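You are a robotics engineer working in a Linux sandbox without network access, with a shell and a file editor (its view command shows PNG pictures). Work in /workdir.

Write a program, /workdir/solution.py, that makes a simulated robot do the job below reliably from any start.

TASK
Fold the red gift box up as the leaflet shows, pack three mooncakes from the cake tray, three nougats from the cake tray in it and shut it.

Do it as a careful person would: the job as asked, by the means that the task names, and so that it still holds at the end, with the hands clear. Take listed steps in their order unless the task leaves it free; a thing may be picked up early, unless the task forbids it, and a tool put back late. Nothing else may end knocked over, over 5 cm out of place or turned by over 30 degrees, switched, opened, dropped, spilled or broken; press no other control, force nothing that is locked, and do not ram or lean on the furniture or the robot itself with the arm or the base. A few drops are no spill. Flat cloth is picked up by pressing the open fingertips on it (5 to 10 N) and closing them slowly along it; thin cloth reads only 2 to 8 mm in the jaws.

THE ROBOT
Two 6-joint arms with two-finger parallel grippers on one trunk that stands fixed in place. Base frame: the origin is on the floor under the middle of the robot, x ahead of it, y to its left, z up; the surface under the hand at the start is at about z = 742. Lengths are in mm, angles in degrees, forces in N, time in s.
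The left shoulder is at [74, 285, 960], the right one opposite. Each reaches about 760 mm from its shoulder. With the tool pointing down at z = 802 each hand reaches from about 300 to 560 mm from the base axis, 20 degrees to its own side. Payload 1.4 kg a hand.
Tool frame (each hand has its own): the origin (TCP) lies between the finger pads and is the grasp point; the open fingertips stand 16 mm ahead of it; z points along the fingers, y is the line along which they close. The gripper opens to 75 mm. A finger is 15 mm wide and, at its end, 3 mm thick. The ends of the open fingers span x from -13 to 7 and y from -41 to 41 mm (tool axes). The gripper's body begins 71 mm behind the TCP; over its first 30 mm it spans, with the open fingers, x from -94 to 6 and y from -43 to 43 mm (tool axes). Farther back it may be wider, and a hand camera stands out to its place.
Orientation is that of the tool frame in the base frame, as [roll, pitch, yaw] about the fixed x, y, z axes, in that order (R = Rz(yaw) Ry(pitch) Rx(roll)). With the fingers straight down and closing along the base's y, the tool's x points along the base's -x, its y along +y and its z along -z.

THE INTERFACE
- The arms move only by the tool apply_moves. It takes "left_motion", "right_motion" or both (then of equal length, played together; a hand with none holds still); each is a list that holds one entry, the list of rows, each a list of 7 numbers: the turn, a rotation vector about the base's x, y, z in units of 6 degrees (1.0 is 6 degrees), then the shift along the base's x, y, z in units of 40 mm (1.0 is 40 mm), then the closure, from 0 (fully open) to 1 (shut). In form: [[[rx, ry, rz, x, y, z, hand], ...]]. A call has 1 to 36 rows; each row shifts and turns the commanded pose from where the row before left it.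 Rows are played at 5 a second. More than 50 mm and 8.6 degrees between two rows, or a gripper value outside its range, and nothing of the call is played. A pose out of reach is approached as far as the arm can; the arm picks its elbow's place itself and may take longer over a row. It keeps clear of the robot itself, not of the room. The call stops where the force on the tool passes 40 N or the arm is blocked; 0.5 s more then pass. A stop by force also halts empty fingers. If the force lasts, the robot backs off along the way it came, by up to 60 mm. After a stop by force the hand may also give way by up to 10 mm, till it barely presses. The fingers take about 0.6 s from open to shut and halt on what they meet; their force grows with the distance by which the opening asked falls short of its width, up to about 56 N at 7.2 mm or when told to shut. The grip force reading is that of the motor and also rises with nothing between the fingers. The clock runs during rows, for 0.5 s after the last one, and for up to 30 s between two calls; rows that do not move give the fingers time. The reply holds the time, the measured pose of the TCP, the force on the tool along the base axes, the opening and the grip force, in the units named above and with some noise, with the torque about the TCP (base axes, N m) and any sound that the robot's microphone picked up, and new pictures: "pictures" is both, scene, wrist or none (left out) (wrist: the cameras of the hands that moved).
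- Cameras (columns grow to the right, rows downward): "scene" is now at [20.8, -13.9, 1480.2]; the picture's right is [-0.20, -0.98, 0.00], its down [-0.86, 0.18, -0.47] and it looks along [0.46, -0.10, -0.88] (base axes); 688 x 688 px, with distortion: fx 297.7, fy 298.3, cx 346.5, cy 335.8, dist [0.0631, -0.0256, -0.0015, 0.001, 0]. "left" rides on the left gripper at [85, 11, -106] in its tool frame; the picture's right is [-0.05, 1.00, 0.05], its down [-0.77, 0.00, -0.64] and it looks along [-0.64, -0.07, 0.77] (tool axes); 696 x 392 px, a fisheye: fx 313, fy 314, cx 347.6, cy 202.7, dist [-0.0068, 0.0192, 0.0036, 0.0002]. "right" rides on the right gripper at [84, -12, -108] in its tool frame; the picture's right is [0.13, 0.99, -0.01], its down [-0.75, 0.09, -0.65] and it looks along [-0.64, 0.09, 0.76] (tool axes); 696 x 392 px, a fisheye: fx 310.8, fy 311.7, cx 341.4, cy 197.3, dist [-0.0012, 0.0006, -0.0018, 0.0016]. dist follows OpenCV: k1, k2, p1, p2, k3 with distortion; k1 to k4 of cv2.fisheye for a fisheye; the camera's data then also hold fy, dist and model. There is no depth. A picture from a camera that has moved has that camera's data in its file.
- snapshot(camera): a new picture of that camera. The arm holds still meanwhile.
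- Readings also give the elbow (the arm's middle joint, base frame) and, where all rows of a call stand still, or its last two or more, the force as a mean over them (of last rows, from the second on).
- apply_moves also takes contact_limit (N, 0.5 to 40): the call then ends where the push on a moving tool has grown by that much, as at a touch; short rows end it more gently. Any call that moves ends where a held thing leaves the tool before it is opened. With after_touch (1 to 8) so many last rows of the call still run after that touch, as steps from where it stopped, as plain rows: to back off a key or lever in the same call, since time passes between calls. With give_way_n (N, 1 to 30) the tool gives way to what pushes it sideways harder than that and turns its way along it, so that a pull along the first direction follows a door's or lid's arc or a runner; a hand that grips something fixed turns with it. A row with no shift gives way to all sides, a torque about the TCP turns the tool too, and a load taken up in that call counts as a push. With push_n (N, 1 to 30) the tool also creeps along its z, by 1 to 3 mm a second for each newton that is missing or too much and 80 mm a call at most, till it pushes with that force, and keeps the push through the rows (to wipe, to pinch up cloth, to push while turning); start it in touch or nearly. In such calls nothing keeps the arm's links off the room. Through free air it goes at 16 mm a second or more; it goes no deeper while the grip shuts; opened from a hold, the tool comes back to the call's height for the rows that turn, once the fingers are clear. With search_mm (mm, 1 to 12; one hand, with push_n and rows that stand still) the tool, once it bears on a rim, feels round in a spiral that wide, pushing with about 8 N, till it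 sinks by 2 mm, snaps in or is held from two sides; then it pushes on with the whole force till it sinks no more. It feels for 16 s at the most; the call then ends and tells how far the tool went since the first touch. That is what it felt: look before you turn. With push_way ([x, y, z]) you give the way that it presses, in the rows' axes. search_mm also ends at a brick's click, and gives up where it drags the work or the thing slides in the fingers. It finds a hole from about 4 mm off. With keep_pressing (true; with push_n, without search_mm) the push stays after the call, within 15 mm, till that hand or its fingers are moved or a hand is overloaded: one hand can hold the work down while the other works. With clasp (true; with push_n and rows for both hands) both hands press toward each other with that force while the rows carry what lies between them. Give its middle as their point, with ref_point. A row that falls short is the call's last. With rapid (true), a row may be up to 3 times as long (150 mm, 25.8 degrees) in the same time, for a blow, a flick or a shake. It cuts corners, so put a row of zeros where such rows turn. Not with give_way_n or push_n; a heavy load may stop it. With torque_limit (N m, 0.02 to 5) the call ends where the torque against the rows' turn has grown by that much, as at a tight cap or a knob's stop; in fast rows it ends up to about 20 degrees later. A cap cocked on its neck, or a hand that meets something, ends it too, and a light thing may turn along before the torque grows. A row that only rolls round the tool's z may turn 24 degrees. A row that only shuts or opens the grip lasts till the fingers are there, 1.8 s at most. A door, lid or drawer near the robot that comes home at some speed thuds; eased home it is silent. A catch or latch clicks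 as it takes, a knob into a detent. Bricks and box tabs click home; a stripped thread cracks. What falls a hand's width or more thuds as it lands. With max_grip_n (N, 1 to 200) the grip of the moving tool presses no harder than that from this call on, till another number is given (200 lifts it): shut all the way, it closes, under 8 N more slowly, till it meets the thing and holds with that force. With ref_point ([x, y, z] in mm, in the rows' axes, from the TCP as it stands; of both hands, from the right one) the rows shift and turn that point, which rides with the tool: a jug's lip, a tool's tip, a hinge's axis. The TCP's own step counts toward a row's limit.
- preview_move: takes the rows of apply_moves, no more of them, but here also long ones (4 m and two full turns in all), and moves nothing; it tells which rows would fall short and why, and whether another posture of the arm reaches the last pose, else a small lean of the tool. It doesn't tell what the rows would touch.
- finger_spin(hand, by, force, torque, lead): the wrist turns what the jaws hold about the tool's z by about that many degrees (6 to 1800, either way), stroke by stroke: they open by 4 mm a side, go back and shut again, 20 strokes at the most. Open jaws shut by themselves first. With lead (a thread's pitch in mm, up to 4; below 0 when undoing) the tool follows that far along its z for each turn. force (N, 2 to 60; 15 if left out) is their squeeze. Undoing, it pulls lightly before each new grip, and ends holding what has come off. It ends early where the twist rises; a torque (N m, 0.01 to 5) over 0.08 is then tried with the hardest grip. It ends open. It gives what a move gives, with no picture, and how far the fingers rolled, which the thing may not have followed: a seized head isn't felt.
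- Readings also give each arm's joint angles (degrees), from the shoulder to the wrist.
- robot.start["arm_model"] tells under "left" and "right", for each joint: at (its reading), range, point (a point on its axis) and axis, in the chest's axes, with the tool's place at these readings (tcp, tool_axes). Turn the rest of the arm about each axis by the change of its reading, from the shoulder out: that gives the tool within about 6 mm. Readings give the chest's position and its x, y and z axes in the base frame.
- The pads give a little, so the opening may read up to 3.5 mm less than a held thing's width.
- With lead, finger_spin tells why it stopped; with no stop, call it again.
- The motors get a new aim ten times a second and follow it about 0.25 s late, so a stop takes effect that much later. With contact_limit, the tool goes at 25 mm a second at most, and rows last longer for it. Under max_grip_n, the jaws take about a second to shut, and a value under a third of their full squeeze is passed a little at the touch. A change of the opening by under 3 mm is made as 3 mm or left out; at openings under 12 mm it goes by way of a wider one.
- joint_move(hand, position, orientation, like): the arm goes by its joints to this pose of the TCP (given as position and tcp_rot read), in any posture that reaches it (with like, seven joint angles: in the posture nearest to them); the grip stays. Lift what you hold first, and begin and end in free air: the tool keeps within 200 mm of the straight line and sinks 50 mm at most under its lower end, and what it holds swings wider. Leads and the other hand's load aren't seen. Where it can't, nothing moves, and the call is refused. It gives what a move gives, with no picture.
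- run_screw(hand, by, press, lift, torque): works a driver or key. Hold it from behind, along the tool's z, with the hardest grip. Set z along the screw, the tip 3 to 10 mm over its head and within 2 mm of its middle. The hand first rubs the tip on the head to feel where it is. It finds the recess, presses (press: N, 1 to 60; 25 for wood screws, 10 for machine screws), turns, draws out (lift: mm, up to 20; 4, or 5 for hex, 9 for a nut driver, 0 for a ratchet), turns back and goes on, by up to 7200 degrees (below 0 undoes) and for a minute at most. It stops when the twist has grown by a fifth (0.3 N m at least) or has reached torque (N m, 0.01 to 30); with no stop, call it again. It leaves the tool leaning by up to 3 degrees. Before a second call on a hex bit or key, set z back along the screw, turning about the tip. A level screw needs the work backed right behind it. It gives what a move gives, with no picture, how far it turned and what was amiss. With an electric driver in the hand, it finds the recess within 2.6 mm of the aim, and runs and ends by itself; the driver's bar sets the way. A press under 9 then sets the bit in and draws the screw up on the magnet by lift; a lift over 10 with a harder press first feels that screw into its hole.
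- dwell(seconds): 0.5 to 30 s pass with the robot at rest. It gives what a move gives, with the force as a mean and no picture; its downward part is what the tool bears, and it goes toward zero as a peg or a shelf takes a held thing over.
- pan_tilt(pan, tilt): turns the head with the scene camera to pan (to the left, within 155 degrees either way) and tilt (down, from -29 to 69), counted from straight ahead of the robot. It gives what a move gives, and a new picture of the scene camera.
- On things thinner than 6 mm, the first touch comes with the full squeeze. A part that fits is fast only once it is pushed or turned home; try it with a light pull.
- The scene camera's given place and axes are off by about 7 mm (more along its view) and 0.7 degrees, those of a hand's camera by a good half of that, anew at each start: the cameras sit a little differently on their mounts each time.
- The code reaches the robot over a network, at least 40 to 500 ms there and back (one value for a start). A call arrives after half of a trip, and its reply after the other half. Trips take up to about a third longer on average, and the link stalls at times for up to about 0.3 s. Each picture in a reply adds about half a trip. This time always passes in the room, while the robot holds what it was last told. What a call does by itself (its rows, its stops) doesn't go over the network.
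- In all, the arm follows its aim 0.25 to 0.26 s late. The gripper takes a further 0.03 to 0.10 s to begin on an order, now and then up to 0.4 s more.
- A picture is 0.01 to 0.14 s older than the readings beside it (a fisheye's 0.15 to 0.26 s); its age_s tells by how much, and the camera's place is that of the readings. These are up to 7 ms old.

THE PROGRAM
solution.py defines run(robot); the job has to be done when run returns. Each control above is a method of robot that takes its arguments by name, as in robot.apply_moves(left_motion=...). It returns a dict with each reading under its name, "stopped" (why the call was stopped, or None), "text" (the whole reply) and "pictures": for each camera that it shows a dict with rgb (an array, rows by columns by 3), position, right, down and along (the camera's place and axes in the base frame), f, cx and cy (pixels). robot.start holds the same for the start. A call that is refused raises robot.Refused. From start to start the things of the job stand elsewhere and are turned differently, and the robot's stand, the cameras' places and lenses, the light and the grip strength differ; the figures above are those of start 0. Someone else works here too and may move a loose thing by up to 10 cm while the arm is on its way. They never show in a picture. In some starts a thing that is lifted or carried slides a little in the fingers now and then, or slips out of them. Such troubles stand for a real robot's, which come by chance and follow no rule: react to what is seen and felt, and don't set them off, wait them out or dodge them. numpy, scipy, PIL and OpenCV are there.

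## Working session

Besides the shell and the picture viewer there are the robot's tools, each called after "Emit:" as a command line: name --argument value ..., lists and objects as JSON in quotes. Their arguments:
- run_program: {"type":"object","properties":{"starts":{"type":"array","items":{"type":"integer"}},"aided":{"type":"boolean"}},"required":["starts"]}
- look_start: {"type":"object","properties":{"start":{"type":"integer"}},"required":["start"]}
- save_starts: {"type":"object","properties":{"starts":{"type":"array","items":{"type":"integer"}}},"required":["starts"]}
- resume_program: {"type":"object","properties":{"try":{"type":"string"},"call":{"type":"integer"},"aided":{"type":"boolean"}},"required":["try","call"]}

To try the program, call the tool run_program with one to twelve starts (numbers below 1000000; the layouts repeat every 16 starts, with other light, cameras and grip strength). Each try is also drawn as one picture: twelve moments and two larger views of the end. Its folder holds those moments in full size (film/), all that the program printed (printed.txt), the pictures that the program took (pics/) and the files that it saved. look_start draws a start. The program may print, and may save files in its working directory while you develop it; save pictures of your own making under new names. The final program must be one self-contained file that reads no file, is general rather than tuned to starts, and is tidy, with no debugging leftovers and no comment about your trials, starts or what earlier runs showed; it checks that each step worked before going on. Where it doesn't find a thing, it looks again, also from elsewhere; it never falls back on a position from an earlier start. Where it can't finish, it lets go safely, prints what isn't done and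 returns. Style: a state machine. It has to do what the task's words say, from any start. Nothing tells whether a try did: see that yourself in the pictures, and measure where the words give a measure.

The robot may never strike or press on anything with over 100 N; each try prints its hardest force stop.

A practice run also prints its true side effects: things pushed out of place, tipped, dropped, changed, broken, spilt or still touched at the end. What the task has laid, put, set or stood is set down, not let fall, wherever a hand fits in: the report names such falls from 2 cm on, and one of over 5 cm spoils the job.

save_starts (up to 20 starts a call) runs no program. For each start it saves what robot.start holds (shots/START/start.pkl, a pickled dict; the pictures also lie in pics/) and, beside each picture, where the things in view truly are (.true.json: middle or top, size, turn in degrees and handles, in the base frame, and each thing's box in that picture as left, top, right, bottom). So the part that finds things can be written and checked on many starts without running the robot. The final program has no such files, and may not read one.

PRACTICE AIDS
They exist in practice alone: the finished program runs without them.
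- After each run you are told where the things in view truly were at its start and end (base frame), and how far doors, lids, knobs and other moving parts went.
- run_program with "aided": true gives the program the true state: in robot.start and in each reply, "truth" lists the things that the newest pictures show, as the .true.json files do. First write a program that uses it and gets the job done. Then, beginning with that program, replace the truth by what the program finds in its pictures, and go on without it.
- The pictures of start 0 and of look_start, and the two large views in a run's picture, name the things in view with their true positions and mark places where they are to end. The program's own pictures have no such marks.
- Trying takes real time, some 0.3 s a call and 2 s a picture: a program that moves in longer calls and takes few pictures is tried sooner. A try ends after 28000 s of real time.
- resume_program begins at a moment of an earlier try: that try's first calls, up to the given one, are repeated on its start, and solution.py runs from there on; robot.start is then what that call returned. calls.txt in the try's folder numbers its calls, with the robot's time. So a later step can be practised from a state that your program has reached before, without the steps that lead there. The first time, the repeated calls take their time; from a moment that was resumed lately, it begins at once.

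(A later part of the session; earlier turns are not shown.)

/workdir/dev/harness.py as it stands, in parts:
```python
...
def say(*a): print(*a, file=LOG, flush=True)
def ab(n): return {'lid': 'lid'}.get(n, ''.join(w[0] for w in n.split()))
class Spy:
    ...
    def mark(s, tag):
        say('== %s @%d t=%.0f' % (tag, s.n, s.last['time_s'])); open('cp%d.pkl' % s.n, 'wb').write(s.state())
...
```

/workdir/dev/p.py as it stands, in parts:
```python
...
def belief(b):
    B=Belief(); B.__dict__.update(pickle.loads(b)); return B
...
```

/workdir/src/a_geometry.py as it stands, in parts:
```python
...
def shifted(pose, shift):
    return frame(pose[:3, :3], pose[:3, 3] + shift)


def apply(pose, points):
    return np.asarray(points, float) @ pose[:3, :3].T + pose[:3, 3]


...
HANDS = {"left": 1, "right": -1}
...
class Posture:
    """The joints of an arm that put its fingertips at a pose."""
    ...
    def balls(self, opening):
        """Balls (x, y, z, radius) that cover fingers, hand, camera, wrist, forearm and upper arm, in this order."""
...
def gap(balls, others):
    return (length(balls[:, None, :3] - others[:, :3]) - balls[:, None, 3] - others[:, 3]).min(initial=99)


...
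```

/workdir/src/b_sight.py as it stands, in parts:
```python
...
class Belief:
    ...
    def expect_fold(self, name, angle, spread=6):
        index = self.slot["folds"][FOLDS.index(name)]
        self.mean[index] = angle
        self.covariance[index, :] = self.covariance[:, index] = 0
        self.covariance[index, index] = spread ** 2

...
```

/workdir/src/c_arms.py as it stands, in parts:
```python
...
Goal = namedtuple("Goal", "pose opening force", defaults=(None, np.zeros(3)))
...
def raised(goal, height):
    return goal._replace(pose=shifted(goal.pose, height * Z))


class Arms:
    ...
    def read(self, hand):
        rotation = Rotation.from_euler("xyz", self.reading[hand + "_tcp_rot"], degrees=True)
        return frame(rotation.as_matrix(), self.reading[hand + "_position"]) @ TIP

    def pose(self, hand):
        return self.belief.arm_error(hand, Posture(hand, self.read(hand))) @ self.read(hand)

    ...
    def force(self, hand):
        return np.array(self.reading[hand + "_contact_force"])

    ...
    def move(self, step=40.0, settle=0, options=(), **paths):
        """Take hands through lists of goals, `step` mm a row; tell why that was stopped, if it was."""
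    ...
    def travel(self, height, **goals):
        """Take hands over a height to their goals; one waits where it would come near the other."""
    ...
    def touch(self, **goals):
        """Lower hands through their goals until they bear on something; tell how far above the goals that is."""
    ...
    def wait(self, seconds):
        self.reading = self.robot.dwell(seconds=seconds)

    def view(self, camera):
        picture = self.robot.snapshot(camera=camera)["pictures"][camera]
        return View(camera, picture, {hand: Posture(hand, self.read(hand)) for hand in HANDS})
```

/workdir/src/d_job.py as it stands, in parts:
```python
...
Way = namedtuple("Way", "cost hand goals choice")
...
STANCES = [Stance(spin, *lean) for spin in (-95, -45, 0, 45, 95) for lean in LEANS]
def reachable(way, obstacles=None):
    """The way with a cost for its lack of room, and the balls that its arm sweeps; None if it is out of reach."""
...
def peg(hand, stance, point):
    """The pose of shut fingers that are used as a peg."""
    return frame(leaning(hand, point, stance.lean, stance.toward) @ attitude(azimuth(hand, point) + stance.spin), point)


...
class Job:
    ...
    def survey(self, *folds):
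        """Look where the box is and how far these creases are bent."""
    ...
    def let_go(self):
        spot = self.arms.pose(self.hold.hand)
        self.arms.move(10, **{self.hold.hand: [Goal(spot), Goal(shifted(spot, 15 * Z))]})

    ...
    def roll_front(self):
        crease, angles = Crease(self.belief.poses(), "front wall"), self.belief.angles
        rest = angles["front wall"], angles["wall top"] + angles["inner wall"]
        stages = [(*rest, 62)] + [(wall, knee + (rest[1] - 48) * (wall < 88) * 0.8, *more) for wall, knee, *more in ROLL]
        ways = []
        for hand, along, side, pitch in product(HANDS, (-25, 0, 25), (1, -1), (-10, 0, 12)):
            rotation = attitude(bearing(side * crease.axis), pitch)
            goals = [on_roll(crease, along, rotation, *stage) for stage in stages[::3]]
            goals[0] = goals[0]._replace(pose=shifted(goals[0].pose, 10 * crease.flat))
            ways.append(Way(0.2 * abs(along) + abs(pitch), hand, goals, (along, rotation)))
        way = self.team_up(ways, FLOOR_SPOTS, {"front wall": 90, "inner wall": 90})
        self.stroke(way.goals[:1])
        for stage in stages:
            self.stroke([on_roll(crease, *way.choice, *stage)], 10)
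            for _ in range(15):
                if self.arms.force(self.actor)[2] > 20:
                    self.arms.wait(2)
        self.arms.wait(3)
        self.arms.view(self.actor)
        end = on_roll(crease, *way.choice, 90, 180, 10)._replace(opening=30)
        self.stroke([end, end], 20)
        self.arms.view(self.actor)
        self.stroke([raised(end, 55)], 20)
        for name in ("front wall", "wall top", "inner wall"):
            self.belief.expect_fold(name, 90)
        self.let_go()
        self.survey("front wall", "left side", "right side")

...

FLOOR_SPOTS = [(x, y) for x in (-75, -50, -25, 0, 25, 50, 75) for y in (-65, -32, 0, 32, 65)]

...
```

```bash
cd /workdir && cat src/b_sight.py; cat dev/harness.py dev/b.py dev/fake.py dev/e3.py dev/e4.py dev/p.py; cat dev/l.sh dev/ll.sh
```

```text
# ---------------------------------------------------------------- seeing

TABLE_HEIGHT = 742.0


def table_grid(height, step, x_range=(100, 900), y_range=(-700, 900)):
    x, y = np.meshgrid(np.arange(*x_range, step), np.arange(*y_range, step), indexing="ij")
    return np.stack([x, y, np.full(x.shape, height)], -1)


def disc(radius):
    return cv2.getStructuringElement(cv2.MORPH_ELLIPSE, (2 * radius + 1,) * 2)


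def sample(image, pixels):
    pixels = np.clip(pixels, -9, 9999).astype(np.float32)
    return cv2.remap(image, pixels[..., 0], pixels[..., 1], cv2.INTER_LINEAR)


class View:
    """One picture, with the postures in which the arms were read."""

    def __init__(self, camera, picture, postures):
        self.camera, self.picture, self.postures = camera, picture, postures
        axes = Rotation.from_matrix(np.column_stack([picture[key] for key in ("right", "down", "along")]))
        self.pose = self.given = frame(axes.as_matrix(), picture["position"])
        self.rgb = cv2.GaussianBlur(np.asarray(picture["rgb"], np.float32), (0, 0), 0.7)
        red, green = self.rgb[..., 0], self.rgb[..., 1]
        self.redness = (red - green) / (red + green + 30)
        dark = ((self.rgb.max(2) < 100) & (red - green < 22)).astype(np.uint8)
        hidden = cv2.dilate(cv2.erode(dark, disc(2 if camera == "scene" else 4)), disc(4 if camera == "scene" else 8))
        if camera == "scene":
            for posture in postures.values():
                for point in np.concatenate([np.linspace(*posture.points[i:i + 2], 12) for i in (1, 2)]):
                    radius = 55 * picture["f"] / ((point - self.pose[:3, 3]) @ self.pose[:3, 2])
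                    centre = np.clip(self.project(point + 25 * Z), -999, 1999)
                    cv2.circle(hidden, centre.astype(int).tolist(), int(abs(radius)), 1, -1)
        self.clear = 1 - hidden.astype(np.float32)

    def project(self, points):
        x, y, z = np.moveaxis((points - self.pose[:3, 3]) @ self.pose[:3, :3], -1, 0)
        lens = self.picture
        k = lens["dist"]
        if lens["model"] == "fisheye":
            radius = np.hypot(x, y) + 1e-9
            angle = np.minimum(np.arctan2(radius, z), 1.6)
            scale = angle * np.polyval([*k[::-1], 1], angle ** 2) / radius
            u, v = x * scale, y * scale
        else:
            x, y = x / z, y / z
            square = np.minimum(x * x + y * y, 3)
            scale = np.polyval([k[4], k[1], k[0], 1], square)
            u = x * scale + 2 * k[2] * x * y + k[3] * (square + 2 * x * x)
            v = y * scale + 2 * k[3] * x * y + k[2] * (square + 2 * y * y)
        return np.stack([lens["cx"] + lens["f"] * u, lens["cy"] + lens["fy"] * v], -1)

    def fingertip(self, tip, root):
        """The pixel of the dark fingertip that is expected at `tip`."""
        tip, root = self.project(np.array([tip, root]))
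        grid = tip + np.stack(np.meshgrid(*[np.arange(-80, 80, 0.4)] * 2), -1)
        dark = (sample(self.rgb, grid).max(2) < 95).astype(np.uint8)
        labels = cv2.connectedComponents(cv2.morphologyEx(dark, cv2.MORPH_OPEN, disc(3)))[1]
        pixels = grid[labels == np.bincount(labels[(length(grid - root) < 15) & (labels > 0)], minlength=1).argmax()]
        ahead = pixels @ unit(tip - root)
        return pixels[ahead > ahead.max() - 1.5].mean(0) + 0.7 * unit(tip - root)

    def flat_blank(self):
        """The pose of the flat blank, and the share of it that is seen."""
        grid = table_grid(TABLE_HEIGHT, 4)
        red = (sample(self.redness, self.project(grid)) > 0.17).astype(np.float32)
        matches = []
        for yaw in range(-180, 180, 3):
            stencil = np.zeros((201, 201), np.float32)
            for panel in PANELS.values():
                corners = (panel.corners @ turn(Z, yaw).T)[:, 1::-1] / 4 + 100
                cv2.fillConvexPoly(stencil, corners.round().astype(np.int32), 1)
            share = cv2.filter2D(red, -1, stencil / stencil.sum(), borderType=cv2.BORDER_CONSTANT)
            matches.append((frame(turn(Z, yaw), grid.reshape(-1, 3)[share.argmax()]), share.max()))
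        return max(matches, key=lambda match: match[1])

    def cover(self, poses, names):
        """The pixels that these panels cover."""
        mask = np.zeros(self.redness.shape, np.uint8)
        for name in names:
            outline = self.project(apply(poses[name], MARK_PLACE[MARK_PANEL == list(PANELS).index(name)]))
            cv2.fillPoly(mask, [outline.round().astype(np.int32)], 1)
        return mask

    def edges(self, poses, marks=slice(None)):
        """Those marks at which red should end in this picture: panel, point, pixel, direction and scale."""
        stack = np.array(list(poses.values()))
        panel, eye = MARK_PANEL[marks], self.pose[:3, 3]
        rotation = stack[panel, :3, :3]
        points = np.einsum("nij,nj->ni", rotation, MARK_PLACE[marks]) + stack[panel, :3, 3]
        outward, face = np.einsum("nij,nj->ni", rotation, MARK_NORMAL[marks]), rotation[:, :, 2]
        sight = unit(eye - points)
        facing = (face * sight).sum(1)
        points = points + face * np.sign(facing)[:, None] * CARD / 2
        pixels, along, beyond = self.project(np.array([points, points + np.cross(face, outward), points + outward]))
        across = unit(along - pixels)[:, ::-1] * (1, -1)
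        across *= np.sign((across * (beyond - pixels)).sum(1))[:, None]
        scale = self.picture["f"] / length(eye - points)
        covered, backed = np.zeros((2, len(points)), bool)
        for index, (pose, (starts, _, normals)) in enumerate(zip(stack, BORDERS)):
            origin = (eye - pose[:3, 3]) @ pose[:3, :3]
            rays = np.array([points - eye, points + 4 * outward - eye]) @ pose[:3, :3]
            share = -origin[2] / (rays[..., 2] + 1e-9)
            outside = ((origin + share[..., None] * rays) @ normals.T - (starts * normals).sum(1)).max(2)
            met = (share > 0) & (panel != index)
            covered |= met[0] & (outside[0] < 3) & (share[0] < 1)
            backed |= met[1] & (outside[1] < 1)
        cut_shows = MARK_CUT[marks] & ((outward * sight).sum(1) * CARD * scale > 0.7) & (points[:, 2] > stack[0, 2, 3] + 8)
        keep = ~covered & (~backed | cut_shows) & (abs(facing) > 0.12) & (sample(self.clear, pixels[None])[0] > 0.99)
        return panel[keep], points[keep], pixels[keep], across[keep], scale[keep]

    def steps(self, pixels, across, offsets):
        """How sharply red ends at each offset from each pixel."""
        line = pixels[:, None] + offsets[..., None] * across[:, None]
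        before, after = line - 1.2 * across[:, None], line + 1.2 * across[:, None]
        inside = sample(self.redness, before)
        return (inside - sample(self.redness, after)) * (inside > 0.12) * (sample(self.clear, after) > 0.99)


class Belief:
    """A Kalman filter over the box's pose and creases and over the errors of arms and cameras."""

    SPREAD = {
        "box": [30, 30, 10, 5],
        "folds": [0.2] * len(FOLDS),
        "scene": [5, 5, 9, 0.7, 0.7, 0.7],
        **{hand: [1.0, 1.0, 1.0, 2.5, 2.5, 2.5] for hand in HANDS},
        **{hand + " sag": [0.01, 0.1, 0.1, 0.7, 0.7, 0.01] for hand in HANDS},
        **{hand + " camera": [0.4, 0.4, 0.4, 0.4, 0.4, 0.4] for hand in HANDS},
    }
    PLAY = np.array([0.15, 0.1, 0.1, 0.4, 0.4, 0.4])

    def __init__(self):
        ends = np.cumsum([len(spread) for spread in self.SPREAD.values()])
        self.slot = {key: np.arange(end - len(self.SPREAD[key]), end) for key, end in zip(self.SPREAD, ends)}
        self.mean = np.zeros(ends[-1])
        self.covariance = np.diag(np.concatenate(list(self.SPREAD.values())) ** 2.0)
        self.mount = {}

    @property
    def box(self):
        *origin, yaw = self.mean[self.slot["box"]]
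        return frame(turn(Z, yaw), origin)

    @property
    def angles(self):
        return dict(zip(FOLDS, self.mean[self.slot["folds"]]))

    def poses(self, angles=()):
        return panel_poses(self.box, {**self.angles, **dict(angles)})

    def expect_box(self, pose, spread):
        slot = self.slot["box"][[0, 1, 3]]
        self.mean[slot] = *pose[:2, 3], bearing(pose[:, 0])
        self.covariance[slot, slot] += (spread * np.array([1, 1, 0.4])) ** 2

    def expect_fold(self, name, angle, spread=6):
        index = self.slot["folds"][FOLDS.index(name)]
        self.mean[index] = angle
        self.covariance[index, :] = self.covariance[:, index] = 0
        self.covariance[index, index] = spread ** 2

    def arm_error(self, hand, posture, play=0):
        """The motion from where a hand is read to where it is."""
        sag = self.mean[self.slot[hand + " sag"]] * posture.weight()
        return posture.displacement(self.mean[self.slot[hand]] + sag + play)

    def find_mount(self, view):
        """Find how a hand camera sits from its open fingertips; tell whether they were seen."""
        hand = view.postures[view.camera].pose
        tips, roots = np.array([[(2, y, -1.8) for y in (-38.7, 38.7)], [(-3, y, -30) for y in (-41, 41)]])
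        seen = [view.fingertip(*apply(hand, pair)) for pair in zip(tips, roots)]
        fit = least_squares(lambda shift: (view.project(apply(hand, tips - shift)) - seen).ravel(), np.zeros(3))
        if length(fit.x) < 20 and abs(fit.fun).max() < 1.5:
            self.mount[view.camera] = fit.x
        return view.camera in self.mount

    def place(self, view, play=0):
        """Put a view's camera where it is believed to be."""
        if view.camera == "scene":
            error, anchor = self.mean[self.slot["scene"]], view.given
            view.anchor = view.pose = anchor @ frame(turn(error[3:], 1), error[:3])
        else:
            error, posture = self.mean[self.slot[view.camera + " camera"]], view.postures[view.camera]
            view.anchor = self.arm_error(view.camera, posture, play) @ posture.pose
            mount = frame(turn(error[3:], 1), error[:3] + self.mount[view.camera])
            view.pose = view.anchor @ mount @ np.linalg.inv(posture.pose) @ view.given
        return view

    def find_fold(self, views, name, angles):
        """Set a crease to that of the angles at which the box's outline fits the pictures best."""
        moving = [other for other in PANELS if carried_by(name, other)]
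        trials = [self.poses({name: angle}) for angle in angles]
        scores = -1.5 * abs(angles - self.angles[name])
        for view in map(self.place, views):
            free = 1 - cv2.dilate(view.cover(trials[0], set(PANELS) - set(moving)), disc(2))
            votes = np.clip((view.redness - 0.14) * 15, -1, 1) * view.clear * free
            pixel = length(apply(trials[0][name], PANELS[name].hinge) - view.pose[:3, 3]) / view.picture["f"]
            scores += [(votes * view.cover(poses, moving)).sum() * pixel ** 2 for poses in trials]
        self.scores = scores
        self.expect_fold(name, angles[scores.argmax()])

    def sensitivity(self, view, poses, edges):
        """How far each edge moves in a picture with each number of the state, and with the joints' play."""
        panel, points, pixels, across, _ = edges
        shift = ((view.project(points + 0.1 * np.eye(3)[:, None]) - pixels) * across).sum(2).T * 10

        def turning(centres, axes):
            return np.radians(np.cross(points, shift) @ axes.T + shift @ np.cross(centres, axes).T)

        rows, play = np.zeros((len(points), len(self.mean))), np.zeros((len(points), 6))
        rows[:, self.slot["box"]] = np.c_[shift, turning(self.box[:3, 3], Z[None])]
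        hinges = np.array([apply(poses[name], PANELS[name].hinge) for name in FOLDS])
        axes = np.array([poses[name][:3, :3] @ np.cross(PANELS[name].outward, Z) for name in FOLDS])
        rows[:, self.slot["folds"]] = turning(hinges, axes) * CARRIES[panel]
        camera = -np.c_[shift @ view.anchor[:3, :3], turning(view.anchor[:3, 3], view.anchor[:3, :3].T)]
        if view.camera == "scene":
            rows[:, self.slot["scene"]] = camera
        else:
            posture = view.postures[view.camera]
            play = -turning(posture.points, posture.axes)
            rows[:, self.slot[view.camera]] = play
            rows[:, self.slot[view.camera + " sag"]] = play * posture.weight()
            rows[:, self.slot[view.camera + " camera"]] = camera
        return rows, play

    def update(self, views):
        """Fit the model's edges to pictures, searching ever more narrowly."""
        size = len(self.mean)
        prior = np.r_[self.mean, np.zeros(6 * len(views))]
        spread = np.diag(np.r_[np.zeros(size), np.tile(self.PLAY ** 2, len(views))])
        spread[:size, :size] = self.covariance
        state, stiffness = prior.copy(), np.linalg.inv(spread)
        for width in (2.5, 1.8, 1.2, 0.8, 0.5, 0.3, 0.15, 0, 0):
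            poses = self.poses()
            information, pull = stiffness.copy(), stiffness @ (prior - state)
            for number, view in enumerate(views):
                own = slice(size + 6 * number, size + 6 * number + 6)
                edges = self.place(view, state[own]).edges(poses)
                _, _, pixels, across, scale = edges
                view.agreement = 0
                if len(pixels) < 10:
                    continue
                rows = np.zeros((len(pixels), len(state)))
                rows[:, :size], rows[:, own] = self.sensitivity(view, poses, edges)
                reach = np.clip(width * np.sqrt(((rows @ spread) * rows).sum(1)), 2 + scale, 60)
                shares = np.linspace(-1, 1, 81)
                steps = view.steps(pixels, across, reach[:, None] * shares)
                best = (steps / (1 + shares ** 2)).argmax(1)
                found = (steps.max(1) > 0.05) & (abs(shares[best]) < 1)
                miss = reach * shares[best]
                weight = found / (1 + (3 * shares[best]) ** 2) / (4 + 4 * scale ** 2 + reach ** 2 / 4)
                information += (rows.T * weight) @ rows
                pull += rows.T @ (weight * miss)
                view.agreement = found.mean()
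            state += np.linalg.solve(information, pull)
            self.mean = state[:size].copy()
        self.covariance = np.linalg.inv(information)[:size, :size]
        self.play = state[size:]



# ================= dev harness
import pickle, base64, traceback, zlib
np.set_printoptions(precision=1, suppress=True, linewidth=170)
LOG = open('log.txt', 'w')
def say(*a): print(*a, file=LOG, flush=True)
def ab(n): return {'lid': 'lid'}.get(n, ''.join(w[0] for w in n.split()))
class Spy:
    def __init__(s, r, n): s.r = r; s.n = n; s.start = r.start; s.Refused = r.Refused; s.log = []; s.T = {}; s.said = {}; s.job = None; s.last = r.start; s.truth(r.start)
    def truth(s, r):
        o = ''
        for t in r.get('truth') or []:
            n = t['name'].replace('red gift box ', ''); s.T[n] = t
            v = round(t['now']) if 'now' in t else (*map(int, t['centre']), int(t['yaw']), t['tilt']) if n == 'red gift box' else 0
            if v != s.said.get(n, 0): s.said[n] = v; o += ' %s=%s' % (ab(n), v)
        return o
    def __getattr__(s, name):
        def call(**k):
            r = getattr(s.r, name)(**k); s.n += 1
            if name == 'preview_move': return r
            s.last = {**s.last, **r}
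            o = ''
            f = lambda v: ' '.join('%.0f' % x for x in v)
            for h in HANDS:
                if h + '_motion' in k and s.job:
                    A = s.job.arms; A.reading = r
                    o += ' %s[%s] F(%s) w%.0f' % (h[0], ' '.join('%.1f' % x for x in apply(np.linalg.inv(s.job.belief.box), A.tip(h))), f(r[h + '_contact_force']), r[h + '_gripper_width'])
            for l in r['text'].split('\n'):
                if not l.startswith(('time_s', 'left_', 'right_', 'chest', 'head pan', 'left joints allow', 'right joints allow', 'taken', 'stops so far')): o += ' !' + l[:260]
            o += s.truth(r) if name != 'dwell' or s.n % 4 == 0 or k['seconds'] > 2 else ''
            if o: say('#%d' % s.n + o)
            s.log.append(dict(n=s.n, name=name, args=k, r={**s.last, 'pictures': r.get('pictures')}, T=dict(s.T)))
            return r
        return call
    def state(s):
        j = s.job
        return pickle.dumps((s.n, j.belief.__dict__, j.arms.command, j.arms.opening, {k: v for k, v in j.__dict__.items() if k not in ('arms', 'belief', 'robot', 'views', 'hold')}))
    def mark(s, tag):
        say('== %s @%d t=%.0f' % (tag, s.n, s.last['time_s'])); open('cp%d.pkl' % s.n, 'wb').write(s.state())
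_update = Belief.update
def _upd(self, views):
    before = pickle.dumps(self.__dict__); _update(self, views)
    SPY.log[-1].setdefault('fits', []).append((before, pickle.dumps(self.__dict__), [v.camera for v in views]))
    A = self.angles; T = SPY.T
    say('   fit', ' '.join('%s%.2f' % (v.camera[0], v.agreement) for v in views), self.mean[:4],
        ' '.join('%s=%.0f' % (ab(n), A[n]) + ('(%.0f)' % T[n]['now'] if n in T and abs(T[n]['now'] - A[n]) > 3 else '') for n in FOLDS
                 if abs(A[n] - SAID.get(n, 0)) > 2 or (n in T and abs(T[n]['now'] - A[n]) > 6)))
    SAID.update(A)
SAID = {}
Belief.update = _upd
def run(robot):
    global SPY
    st = pickle.loads(zlib.decompress(base64.b64decode(STATE))) if STATE else None
    SPY = Spy(robot, st[0] if st else 0); j = SPY.job = Job(SPY)
    if st: j.belief.__dict__.update(st[1]); j.arms.command, j.arms.opening = st[2:4]; j.__dict__.update(st[4])
    try: main(j)
    except Exception: say("".join(traceback.format_exc().splitlines(1)[-1:])[:300]+" ".join(f"{f.name}:{f.lineno}" for f in traceback.extract_tb(__import__("sys").exc_info()[2])))
    finally:
        SPY.mark('end')
        for e in SPY.log:
            e['r'] = dict(e['r'], pictures={c: dict(p, rgb=cv2.imencode('.jpg', np.asarray(p['rgb']), [1, 96, cv2.IMWRITE_JPEG_SAMPLING_FACTOR, cv2.IMWRITE_JPEG_SAMPLING_FACTOR_444])[1]) for c, p in (e['r']['pictures'] or {}).items()})
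        pickle.dump(SPY.log, open('out2.pkl', 'wb'))
# b.py exp [run call] : sources + harness + experiment -> solution.py ;  b.py final : sources only
import sys,glob,base64,zlib
s=''.join(open(f).read() for f in sorted(glob.glob('/workdir/src/*.py')))
if sys.argv[1]!='final':
    st=''
    if len(sys.argv)>2:
        d=sorted(glob.glob(f'/workdir/runs/{int(sys.argv[2]):03d}_*'))[0]; st=base64.b64encode(zlib.compress(open(f'{d}/cp{sys.argv[3]}.pkl','rb').read())).decode()
    s+=open('/workdir/dev/harness.py').read()+f'STATE={st!r}\n'+open(f'/workdir/dev/{sys.argv[1]}.py').read()
compile(s,'s','exec'); open('/workdir/solution.py','w').write(s)
# kinematic dry run of solution.py with no pictures: catches exceptions and planning failures
import sys,os,pickle,time; os.chdir('/workdir/tmp')
exec(compile(open('/workdir/solution.py').read(),'/workdir/solution.py','exec'))
class Fake:
    Refused=KeyError
    def __init__(s):
        s.start=pickle.load(open('/workdir/shots/0/start.pkl','rb')); s.r=dict(s.start,text='')
        if STATE:
            st=pickle.loads(zlib.decompress(base64.b64decode(STATE)))
            for h in HANDS:
                T=st[2][h]@np.linalg.inv(TIP); s.r[h+'_position']=T[:3,3]; s.r[h+'_tcp_rot']=Rotation.from_matrix(T[:3,:3]).as_euler('xyz',degrees=True)
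            s.start=dict(s.r)
    def apply_moves(s,**k):
        for h in HANDS:
            for row in k.get(h+'_motion',[[]])[0]:
                row=np.array(row); assert length(row[:3])*6<8.6 and length(row[3:6])*40<50
                s.r[h+'_position']=s.r[h+'_position']+row[3:6]*40; s.r[h+'_gripper_width']=75*(1-row[6])
                R=Rotation.from_rotvec(row[:3]*6,degrees=True)*Rotation.from_euler('xyz',s.r[h+'_tcp_rot'],degrees=True); s.r[h+'_tcp_rot']=R.as_euler('xyz',degrees=True)
                P=Posture(h,frame(R.as_matrix(),s.r[h+'_position'])@TIP)
                if P.margin<-1: say('UNREACH',h,P.pose[:3,3],P.angles)
        return dict(s.r,pictures=None)
    def dwell(s,**k): return dict(s.r,pictures=None)
    def snapshot(s,camera): return dict(text='',pictures={camera:s.start['pictures'][camera]})
Belief.update=lambda s,v:[setattr(x,'agreement',1) for x in v]
Arms.force=lambda s,h:np.array([0,0,19.])
_aim=Arms.aim
Arms.aim=lambda s,h,g:_aim(s,h,g._replace(force=np.zeros(3)))
Belief.find_fold=lambda *a:0
Belief.find_mount=lambda s,v:s.mount.setdefault(v.camera,np.zeros(3)) is not None
import collections
_i=Spy.__init__
def _j(s,*a): _i(s,*a); s.T=collections.defaultdict(lambda:dict(now=0,centre=[0,0,0]))
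Spy.__init__=_j
t=time.time(); run(Fake()); print('cpu',time.time()-t)
print(''.join(l for l in open('log.txt') if not l.startswith('#'))[-2500:])
def main(j):
    global ROLL
    ROLL=((72,45+13,62,3,1),(82,56+13,62,3,2),(90,66+0,62,2.5,3),(91,80,62,1,4))+ROLL[6:]
    for n,a in (('front wall',60),('wall top',12),('inner wall',20)): j.belief.expect_fold(n,a)
    j.survey()
    j.roll_front()
def main(j):
    A=j.arms; j.belief.expect_fold('front wall',90); j.belief.expect_fold('wall top',55); j.belief.expect_fold('inner wall',122)
    rb=Posture('right',A.pose('right')).balls(11)
    best=[]
    for x in (-90,-75,-60):
        for st in STANCES:
            g=Goal(peg('left',st,apply(j.belief.box,(x,-82,58))),0,-20*Z)
            o=reachable(Way(0.3*st.lean,'left',[g],(x,st)))
            if o: best.append((min(gap(rb,o[1]),30)-o[0].cost,gap(rb,o[1]),o[0]))
    _,room,w=max(best,key=lambda b:b[0]); say(room,w.choice)
    g=w.goals[0]
    A.move(right=[Goal(A.pose('right'),9.5)])
    A.travel(j.table+80,left=Goal(shifted(g.pose,15*Z),0))
    h=A.touch(left=g)['left']
    for k,f in enumerate((8,12,16,20,24,28)):
        A.move(5,1,left=[raised(g,h-k*.8)._replace(force=-f*Z)])
    A.wait(3); A.view('left')
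    A.move(10,left=[Goal(g.pose),Goal(shifted(g.pose,25*Z))])
    p=A.pose('right'); A.move(20,right=[Goal(p,30),Goal(p,30),Goal(shifted(p,60*Z),30)]); A.view('right')
# p.py run call[-call][:cams] ... [-s scale] [-o overlay] [-z zoom on tips]
exec(open('/workdir/dev/t.py').read())
def load2(n):
    L=pickle.load(open(sorted(glob.glob(f'/workdir/runs/{int(n):03d}_*'))[0]+'/out2.pkl','rb'))
    for e in L:
        for p in e['r']['pictures'].values(): p['rgb']=cv2.imdecode(p['rgb'],1)
    return L
def belief(b):
    B=Belief(); B.__dict__.update(pickle.loads(b)); return B
if __name__=='__main__' and len(sys.argv)>2:
    a=sys.argv[1:]; sc=.7; ov='-o' in a; zo='-z' in a; a=[x for x in a if x not in('-o','-z')]
    if '-s' in a: k=a.index('-s'); sc=float(a[k+1]); a=a[:k]
    L=load2(a[0]); ims=[];lab=[]
    for s in a[1:]:
        i,_,c=s.partition(':'); lo,_,hi=i.partition('-'); lo=int(lo); hi=int(hi or lo)
        for k,e in enumerate(L):
            if lo<=e['n']<=hi:
                F=[x['fits'][-1][1] for x in L[k:]+L[k::-1] if 'fits' in x]
                for v in views_of(e['r']):
                    if c and v.camera[0] not in c: continue
                    if ov: im=overlay(belief(F[0]),v,sc,True)
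                    else:
                        im=v.picture['rgb']
                        if v.camera=='scene':
                            t=e['T'].get('red gift box'); u=v.project(np.array(t['centre'] if t else [400,100,742])+[20,60,20]); w=int(v.picture['f']*.5); im=cv2.resize(cv2.getRectSubPix(im,(2*w,2*int(w*392/696)),tuple(u)),(696,392),interpolation=cv2.INTER_CUBIC)
                        elif zo: im=cv2.resize(cv2.getRectSubPix(im,(174,98),tuple(v.project(v.postures[v.camera].pose[:3,3])))[::-1,::-1],(696,392),interpolation=cv2.INTER_CUBIC)
                        else: im=im[::-1,::-1]
                        im=cv2.resize(im,None,fx=sc,fy=sc,interpolation=cv2.INTER_AREA if sc<1 else cv2.INTER_CUBIC)
                    ims.append(im); lab.append('%d %s'%(e['n'],v.camera[0]))
    sheet(ims,min(len(ims),max(1,int(2.1/sc))),labels=lab)
#!/bin/bash
cut -c1-${2:-230} $(ls -d /workdir/runs/$(printf %03d $1)_* | head -1)/log.txt
#!/bin/bash
/workdir/dev/l.sh $1 400 | sed 's/ [lr]\[[^]]*\] F([^)]* [12][0-9]) w0//' | grep -v 'w75$\|~~\|w0$\|^#[0-9]*$' | cut -c1-${2:-200}
```

```bash
cd /workdir && ls runs | tail -30; ls runs/066_start0 runs/066_start0/pics | head -80; cat dev/t.py dev/v.py dev/ov.py dev/feas.py
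```

```text
038_start0
039_start0
040_start0
041_start0
042_start0
043_start0
044_start0
045_start0
046_start0
047_start0
048_start0
049_start0
050_start0
051_start0
052_start0
053_start0
054_start0
055_start0
056_start0
057_start0
058_start0
059_start0
060_start0
061_start0
062_start0
063_start0
064_start0
065_start0
066_start0
067_start0
runs/066_start0:
calls.txt
cp263.pkl
film
film.png
log.txt
out2.pkl
pics
printed.txt
solution.py

runs/066_start0/pics:
284_right.json
284_right.png
286_scene.json
286_scene.png
287_left.json
287_left.png
288_right.json
288_right.png
# dev helpers on top of the sources
import sys,glob,pickle; sys.path.insert(0,'/workdir/dev')
for f in sorted(glob.glob('/workdir/src/*.py')): exec(compile(open(f).read(),f,'exec'))
from v import load,sheet
np.set_printoptions(precision=1,suppress=True,linewidth=170)
def rpose(r,h): return frame(Rotation.from_euler('xyz',r[h+'_tcp_rot'],degrees=True).as_matrix(),r[h+'_position'])@TIP
def views_of(r): 
    P={h:Posture(h,rpose(r,h)) for h in HANDS}
    return [View(c,p,P) for c,p in (r.get('pictures') or {}).items()]
def overlay(B,v,sc=1,place=False):
    if place: B.place(v)
    im=np.array(v.picture['rgb']); e=v.edges(B.poses()); px=e[2]
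    if v.camera=='scene':
        u=v.project(apply(B.box,(0,60,0))); w=int(v.picture['f']*.5); h=int(w*392/696); k=348/w
        im=cv2.resize(cv2.getRectSubPix(im,(2*w,2*h),tuple(u)),(696,392),interpolation=cv2.INTER_CUBIC); px=(px-u)*k+(347.5,195.5)
    else: im=im[::-1,::-1].copy(); px=(695,391)-px
    im=cv2.resize(im,None,fx=sc,fy=sc,interpolation=cv2.INTER_AREA if sc<1 else cv2.INTER_CUBIC)
    for q in (px+.5)*sc-.5: cv2.circle(im,(q*16).astype(int).tolist(),10,(0,255,255),-1,cv2.LINE_AA,4)
    return im
import pickle,glob,sys,numpy as np,cv2
from PIL import Image,ImageDraw
def load(n):
    d=sorted(glob.glob(f'/workdir/runs/{int(n):03d}_*'))[0]; return pickle.load(open(d+'/out.pkl','rb'))
def pics(L):
    return [(i,tag,c,p) for i,(tag,cmd,r) in enumerate(L) for c,p in (r.get('pictures') or {}).items()]
def project(c,X):
    X=np.asarray(X,float); d=X-c['position']; x=d@c['right']; y=d@c['down']; z=d@c['along']; k=c['dist']
    if c['model']=='fisheye':
        r=np.hypot(x,y)+1e-9; t=np.arctan2(r,z); t2=t*t; s=t*(1+t2*(k[0]+t2*(k[1]+t2*(k[2]+t2*k[3]))))/r; u,v=x*s,y*s
    else:
        x=x/z;y=y/z;r2=x*x+y*y;s=1+r2*(k[0]+r2*(k[1]+r2*k[4])); u=x*s+2*k[2]*x*y+k[3]*(r2+2*x*x); v=y*s+k[2]*(r2+2*y*y)+2*k[3]*x*y
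    return np.stack([c['cx']+c['f']*u,c['cy']+c['fy']*v],-1)
def warp(c,o,ex,ey,w,h):
    X=np.array(o)+np.arange(w)[None,:,None]*np.array(ex)+np.arange(h)[:,None,None]*np.array(ey)
    m=project(c,X).astype(np.float32); return cv2.remap(c['rgb'],m[...,0],m[...,1],cv2.INTER_CUBIC)
def sheet(ims,cols,fn='/workdir/tmp/a.png',labels=None):
    ims=[Image.fromarray(np.ascontiguousarray(i)) if isinstance(i,np.ndarray) else i for i in ims]
    w=max(i.width for i in ims);h=max(i.height for i in ims);W=Image.new('RGB',(w*cols,h*(-(-len(ims)//cols))))
    for k,i in enumerate(ims):
        W.paste(i,((k%cols)*w,(k//cols)*h))
        if labels:
            d=ImageDraw.Draw(W); xy=((k%cols)*w+2,(k//cols)*h+2); d.rectangle(d.textbbox(xy,labels[k],font_size=14),fill='black'); d.text(xy,labels[k],fill='yellow',font_size=14)
    W.save(fn)
import sys; A=sys.argv[1:]; sys.argv=sys.argv[:1]
exec(open('/workdir/dev/p.py').read())
for n in A:
    L=load2(n); B=Belief(); B.__dict__.update(pickle.load(open('/workdir/runs/052_start0/cp171.pkl','rb'))[1]); print('run',n)
    for e in L:
        if e['name']!='apply_moves' or not 179<=e['n']<=199: continue
        r=e['r']; h='right'; T=e['T']
        P=frame(Rotation.from_euler('xyz',r[h+'_tcp_rot'],degrees=True).as_matrix(),r[h+'_position'])@TIP
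        P=np.linalg.inv(B.box)@B.arm_error(h,Posture(h,P))@P
        w=r[h+'_gripper_width']; tips=apply(P,[(0,w/2,0),(0,-w/2,0)]); t=tips[tips[:,1].argmin()]
        fw,wt,iw=[T[k]['now'] for k in('front wall','wall top','inner wall')]
        d=lambda a:np.array([-np.cos(np.radians(a)),np.sin(np.radians(a))])
        E=np.array([-86.5,0])+53.1*d(fw)+6.8*d(fw+wt)+49.6*d(fw+wt+iw)-1.5*d(fw+wt+iw+90)
        print(' ',e['n'],'(%.0f,%.0f)'%(fw,wt+iw),'lean %.0f'%np.degrees(np.arctan2(P[1,2],-P[2,2])),'edge-tip',E-t[1:])
exec(open('/workdir/dev/t.py').read())
say=lambda *a:0
class Stop(Exception): pass
def tu(self,strokes,spots,*states):
    ob=np.concatenate([standing(self.belief.poses(s)) for s in ({},*states)])
    raise Stop(pair_up(strokes,self.belief.box,spots,ob))
Job.team_up=tu
def cost(op,x,y,yaw,ang):
    j=Job.__new__(Job); B=j.belief=Belief(); B.mean[:4]=x,y,742,yaw
    for k,v in ang.items(): B.expect_fold(k,v)
    try: op(j)
    except Stop as e: s,h=e.args[0]; return '%s%2.0f+%-2.0f'%(s.hand[0],s.cost,h.cost)
    except Trouble: return '  --  '
def table(name,op,ang,xs,ys,yaws=(0,)):
    print(name,'rows x',xs,'cols y',ys,'yaws',yaws)
    for x in xs: print('  ',' | '.join(' '.join(cost(op,x,y,w,ang) for y in ys) for w in yaws))
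```

```bash
cd /workdir && dev/ll.sh 66 | tail -45; echo; dev/ll.sh 67 | tail -30; python dev/p.py 66 284-288 -s 1
```

```text
   fit s1.00 l1.00 r1.00 [394.9 115.5 743.1  -7.6] fw=54 wt=12 iw=20 ls=76 lfe=83 lbe=83 rs=79 rfe=84 rbe=96
   plan right [0] 0 hold (0, 65) (45, 20, -60) 7
#243 l[-1.0 67.0 13.5] F(0 -0 1) w0 r[-1.2 -171.8 100.0] F(-2 -2 0) w63 rbe=96 fw=52 ls=77 rs=79
#247 r[-0.2 -172.5 85.2] F(0 -0 1) w63
#248 r[0.2 -163.4 84.6] F(-5 -4 0) w63 iw=22 wt=13 rfe=86
#249 r[5.5 -112.1 90.5] F(4 4 1) w63 iw=25 wt=17 fw=79 rfe=87 lfe=86
#250 r[5.2 -90.4 84.1] F(-6 -6 0) w63 iw=28 wt=19 fw=90 rfe=92 lfe=94
#251 r[5.4 -82.5 75.5] F(-1 -6 4) w63 iw=44 wt=18 fw=92 rfe=97 lfe=95
#252 r[5.3 -80.3 68.6] F(2 -3 7) w63 wt=19 iw=55 fw=91 rfe=96
#253 r[5.7 -80.1 60.4] F(3 0 8) w63 iw=68 rfe=94 lfe=94
#254 r[5.4 -77.9 55.2] F(2 -3 11) w60 wt=23 iw=71 lfe=95
#255 r[5.1 -76.8 51.2] F(2 -2 12) w56 wt=21 iw=79 lfe=94
#256 r[5.3 -73.8 45.7] F(0 -4 13) w48 wt=23 iw=86 rfe=93 lfe=93
#257 r[5.0 -71.2 41.9] F(2 -3 13) w40 wt=25 iw=91
#258 r[4.9 -70.4 37.5] F(-1 -3 14) w35 wt=27 iw=96 rfe=92 lfe=92
#259 r[4.7 -72.3 35.1] F(4 0 17) w32 wt=28 iw=102 fw=90 rfe=90 lfe=90
#260 r[4.0 -74.9 34.1] F(3 -2 20) w26 wt=27 iw=109
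#262 r[2.7 -79.1 26.2] F(1 -2 10) w17 iw=119 wt=42
#263 l[-2.2 64.8 4.6] F(-1 0 2) w0 r[3.1 -81.9 25.1] F(-6 -6 1) w11 !stopped in row 1 (right hand): the held thing left the tool; the commanded pose is now the measured one iw=123 wt=52
<run_path>.Trouble: stopped in row 1 (right hand): the held thing left the tool; the commanded pose is now the measured one
run:1034 main:1047 roll_front:942 stroke:886 move:614
== end @263 t=504

  z787.7 w8.8 g20 [3.2 3.3 0.8] fw=90.5 wt=56.2 iw=122.2 []
  z787.7 w8.2 g38 [4.3 3.5 1.5] fw=90.5 wt=57.5 iw=121.9 []
  z787.7 w8.2 g38 [4.2 3.1 2.7] fw=90.5 wt=57.6 iw=121.8 []
  z787.7 w8.2 g38 [4.2 3.7 1. ] fw=90.5 wt=57.7 iw=121.7 []
  z787.2 w8.2 g38 [5.1 3.7 5.2] fw=90.5 wt=57.8 iw=121.5 []
  z786.7 w8.3 g38 [5.7 3.8 7.9] fw=90.5 wt=58.0 iw=121.3 []
  z785.3 w8.3 g38 [-2.2 -2.9 13.5] fw=90.5 wt=58.3 iw=121.1 []
  z785.1 w8.3 g39 [ 3.3  3.2 15.8] fw=90.5 wt=58.4 iw=121.0 []
  z784.5 w8.3 g38 [ 2.9  0.7 19.2] fw=90.5 wt=58.5 iw=120.9 []
  z783.8 w8.3 g38 [ 1.4 -1.5 22. ] fw=90.5 wt=58.8 iw=120.7 []
  z782.0 w8.3 g39 [ 1.1 -1.5 26.2] fw=90.5 wt=58.9 iw=120.6 []
  z766.9 w20.5 g1 [-3.1 -1.4  1.8] fw=89.6 wt=51.5 iw=114.6 []
  z765.8 w30.6 g0 [3.6 3.5 0.3] fw=89.2 wt=48.6 iw=110.9 ls=87.5 []
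== end @263 t=504Traceback (most recent call last):
  File "/workdir/dev/p.py", line 30, in <module>
    sheet(ims,min(len(ims),max(1,int(2.1/sc))),labels=lab)
    ~~~~~^^^^^^^^^^^^^^^^^^^^^^^^^^^^^^^^^^^^^^^^^^^^^^^^^
  File "/workdir/dev/v.py", line 19, in sheet
    w=max(i.width for i in ims);h=max(i.height for i in ims);W=Image.new('RGB',(w*cols,h*(-(-len(ims)//cols))))
ValueError: max() iterable argument is empty
```

View /workdir/tmp/a.png

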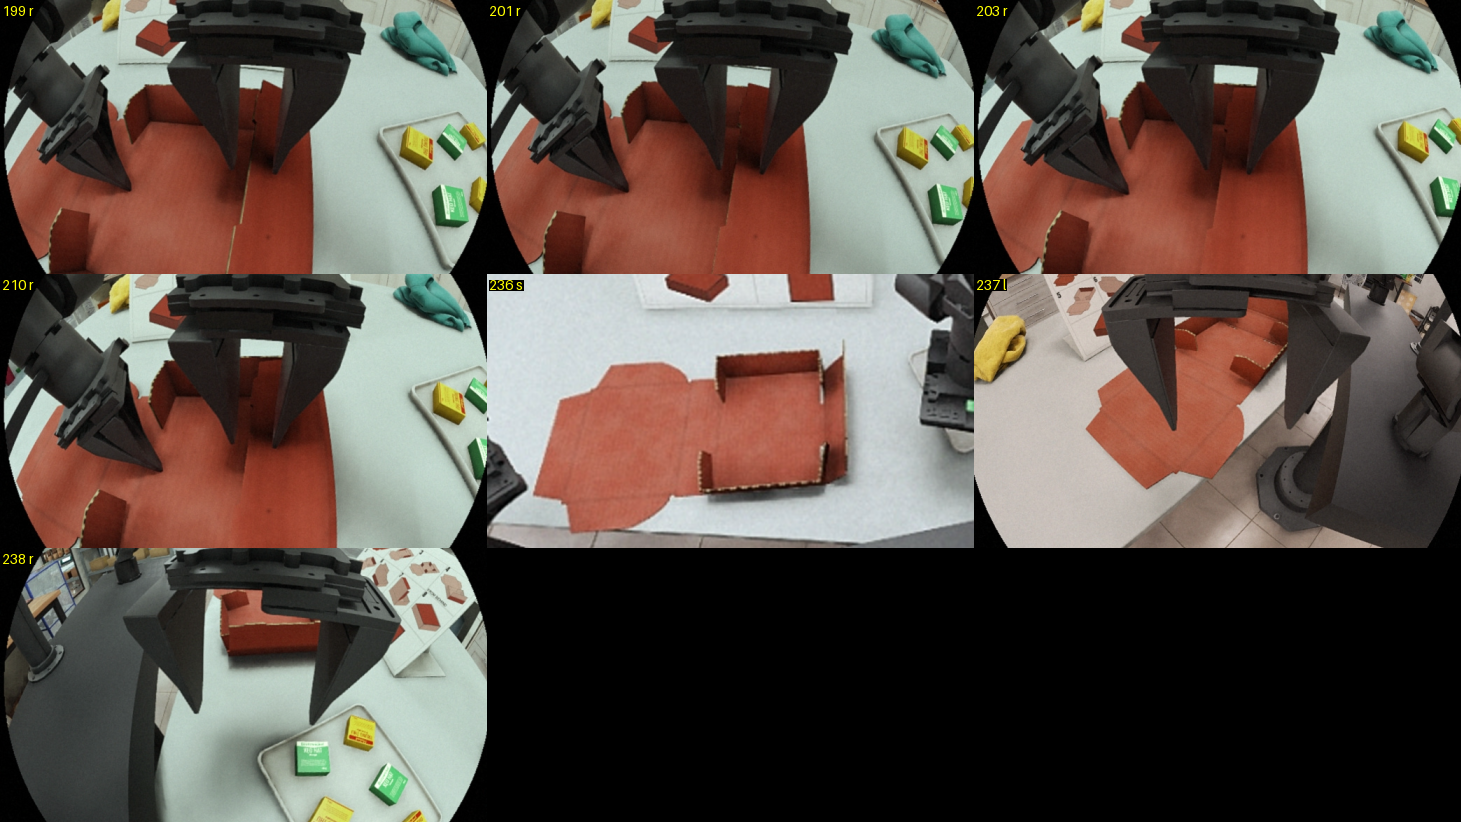

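```bash
cd /workdir && python - <<'E'
import re
s=open('src/d_job.py').read()
s=s.replace("product(HANDS, (-25, 0, 25), (1, -1), (-10, 0, 12))","product(HANDS, ALONG, (1, -1), (-10, 0, 12))")
s=s.replace("FLOOR_SPOTS = [","ALONG = (-25, 0, 25)\nFLOOR_SPOTS = [")
open('src/d_job.py','w').write(s)
E
cat > dev/e4.py <<'E'
def ang(): return ' '.join('%s=%.0f'%(ab(n),SPY.T[n]['now']) for n in ('front wall','wall top','inner wall','left side','right side') if n in SPY.T)
class Done(Exception): pass
def main(j):
    global ROLL, ALONG
    A=j.arms
    ALONG=(-50,)
    ROLL=((72,45+13,62,3,1),(82,56+13,62,3,2),(90,66+0,62,2.5,3),(91,80,62,1,4))+ROLL[6:-2]
    for n,a in (('front wall',60),('wall top',12),('inner wall',20)): j.belief.expect_fold(n,a)
    j.survey()
    w0=A.wait
    def w(s):
        if s==3: raise Done()
        w0(s)
    A.wait=w
    try: j.roll_front()
    except (Trouble,Done) as e: say('T',e)
    A.wait=w0
    SPY.mark('rolled')
    j.belief.expect_fold('front wall',90); j.belief.expect_fold('wall top',55); j.belief.expect_fold('inner wall',122)
    rb=Posture('right',A.pose('right')).balls(11)
    best=[]
    for x in (-85,-75,-60):
        for st in STANCES:
            g=Goal(peg('left',st,apply(j.belief.box,(x,-81,58))),0,-20*Z)
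            o=reachable(Way(0.3*st.lean,'left',[g],(x,st)))
            if o: best.append((min(gap(rb,o[1]),25)-o[0].cost,gap(rb,o[1]),o[0]))
    _,room,w=max(best,key=lambda b:b[0]); say(room,w.choice)
    g=w.goals[0]
    j.let_go()
    A.travel(j.table+80,left=Goal(shifted(g.pose,15*Z),0))
    A.view('left')
    h=A.touch(left=g)['left']
    for k,f in enumerate((8,12,16,20,24,28)):
        A.move(5,1,left=[raised(g,h-k*.8)._replace(force=-f*Z)]); say('   F',A.force('left'),ang())
    A.wait(3); A.view('left')
    A.move(10,left=[Goal(g.pose),Goal(shifted(g.pose,25*Z))])
    p=A.pose('right'); A.move(20,right=[Goal(p,30),Goal(p,30),Goal(shifted(p,60*Z),30)]); A.view('right'); say(ang())
E
python dev/b.py e4 55 238 && python dev/fake.py
```

```text
cpu 2.032430410385132
   plan right [-50] 22 hold (0, 65) (45, 12, 0) 4
T 
== rolled @262 t=0
5.04589357845709 (-85, Stance(spin=-45, lean=30, toward=80))
   F [ 0.  0. 19.] 
   F [ 0.  0. 19.] 
   F [ 0.  0. 19.] 
   F [ 0.  0. 19.] 
   F [ 0.  0. 19.] 
   F [ 0.  0. 19.] 

== end @278 t=0
```

```bash
cd /workdir && sed -i 's/for x in (-85,-75,-60):/for x in (-88,-75):/; s/for st in STANCES:/for st in [Stance(s,l,t) for s in range(-100,101,20) for l in (10,20,30) for t in (0,30,60,90)]:/' dev/e4.py && python dev/b.py e4 55 238 && python dev/fake.py | head -5
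```

```text
cpu 2.137650966644287
   plan right [-50] 22 hold (0, 65) (45, 12, 0) 4
T 
== rolled @262 t=0
12.00776780692771 (-88, Stance(spin=-60, lean=30, toward=60))
```

Emit:
resume_program --try "055_start0" --call 238 --aided true

```text
start 0: the program ran to its end; ended at 507 s after 27 calls; force stops 0; side effects: gift front is still touched; gift inner is still touched; picture: runs/068_start0/film.png
truly, at the start (base frame, mm): red gift box middle [425.0, 126.0, 744.0], turned -20.0 degrees; mooncake middle [471.0, -344.0, 756.0], turned 10.0 degrees; red gift box inside top [425.0, 128.0, 745.0], turned -20.0 degrees; mooncake middle [358.0, -272.0, 756.0], turned 133.0 degrees; mooncake middle [450.0, -170.0, 756.0], turned 145.0 degrees; nougat middle [388.0, -363.0, 756.0], turned 123.0 degrees; nougat middle [361.0, -186.0, 756.0], turned -17.0 degrees; nougat middle [459.0, -262.0, 756.0], turned 31.0 degrees; red gift box left front ear middle [265.0, 66.0, 744.0], turned to -0.0 degrees (shut 90.0, open 0.0); cake tray middle [414.0, -260.0, 749.0], turned -167.0 degrees; red gift box wall top middle [375.0, -8.0, 744.0], turned to -0.0 degrees (shut 90.0, open 0.0); red gift box inner wall middle [364.0, -35.0, 744.0], turned to -0.0 degrees (shut 90.0, open 0.0); red gift box front wall middle [385.0, 20.0, 744.0], turned to -0.0 degrees (shut 90.0, open 0.0); red gift box left side middle [305.0, 171.0, 744.0], turned to 0.0 degrees (shut 90.0, open 0.0); red gift box right front ear middle [505.0, -24.0, 744.0], turned to 0.0 degrees (shut 90.0, open 0.0); red gift box left back ear middle [344.0, 276.0, 744.0], turned to 0.0 degrees (shut 90.0, open 0.0)
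truly, at the end (base frame, mm): red gift box middle [397.0, 126.0, 744.0], turned -7.0 degrees; mooncake middle [471.0, -344.0, 756.0], turned 10.0 degrees; red gift box inside top [397.0, 127.0, 745.0], turned -7.0 degrees; mooncake middle [450.0, -170.0, 756.0], turned 145.0 degrees; nougat middle [388.0, -363.0, 756.0], turned 123.0 degrees; nougat middle [361.0, -186.0, 756.0], turned -17.0 degrees; nougat middle [459.0, -262.0, 756.0], turned 31.0 degrees; red gift box right front ear middle [460.0, 34.0, 771.0], turned to 90.0 degrees (shut 90.0, open 0.0); red gift box inner wall middle [388.0, 47.0, 775.0], turned to 121.0 degrees (shut 90.0, open 0.0); red gift box wall top middle [387.0, 43.0, 799.0], turned to 55.3 degrees (shut 90.0, open 0.0); red gift box front wall middle [387.0, 40.0, 770.0], turned to 90.5 degrees (shut 90.0, open 0.0); red gift box left back ear middle [334.0, 219.0, 771.0], turned to 85.3 degrees (shut 90.0, open 0.0); red gift box right side middle [499.0, 114.0, 770.0], turned to 87.7 degrees (shut 90.0, open 0.0); red gift box right back ear middle [479.0, 197.0, 771.0], turned to 96.4 degrees (shut 90.0, open 0.0); red gift box back wall middle [410.0, 238.0, 744.0], turned to 0.0 degrees (shut 90.0, open 0.0); red gift box left side middle [295.0, 138.0, 770.0], turned to 87.7 degrees (shut 90.0, open 0.0)
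truly, parts that move: red gift box left front ear turns from 90 (shut) to 0 (open) degrees: -0 at the start, -0 to 80.8 on the way, 80.8 at the end; red gift box wall top turns from 90 (shut) to 0 (open) degrees: -0 at the start, -0 to 55.3 on the way, 55.3 at the end; red gift box inner wall turns from 90 (shut) to 0 (open) degrees: -0 at the start, -0 to 121.1 on the way, 121 at the end; red gift box front wall turns from 90 (shut) to 0 (open) degrees: -0 at the start, -0 to 91.5 on the way, 90.5 at the end; red gift box left side turns from 90 (shut) to 0 (open) degrees: 0 at the start, 0 to 87.7 on the way, 87.7 at the end; red gift box right front ear turns from 90 (shut) to 0 (open) degrees: 0 at the start, 0 to 96.7 on the way, 90 at the end; red gift box left back ear turns from 90 (shut) to 0 (open) degrees: 0 at the start, 0 to 85.3 on the way, 85.3 at the end; red gift box left lid wing turns from 90 (shut) to 0 (open) degrees: 0 at the start, 0 to 0 on the way, 0 at the end
```

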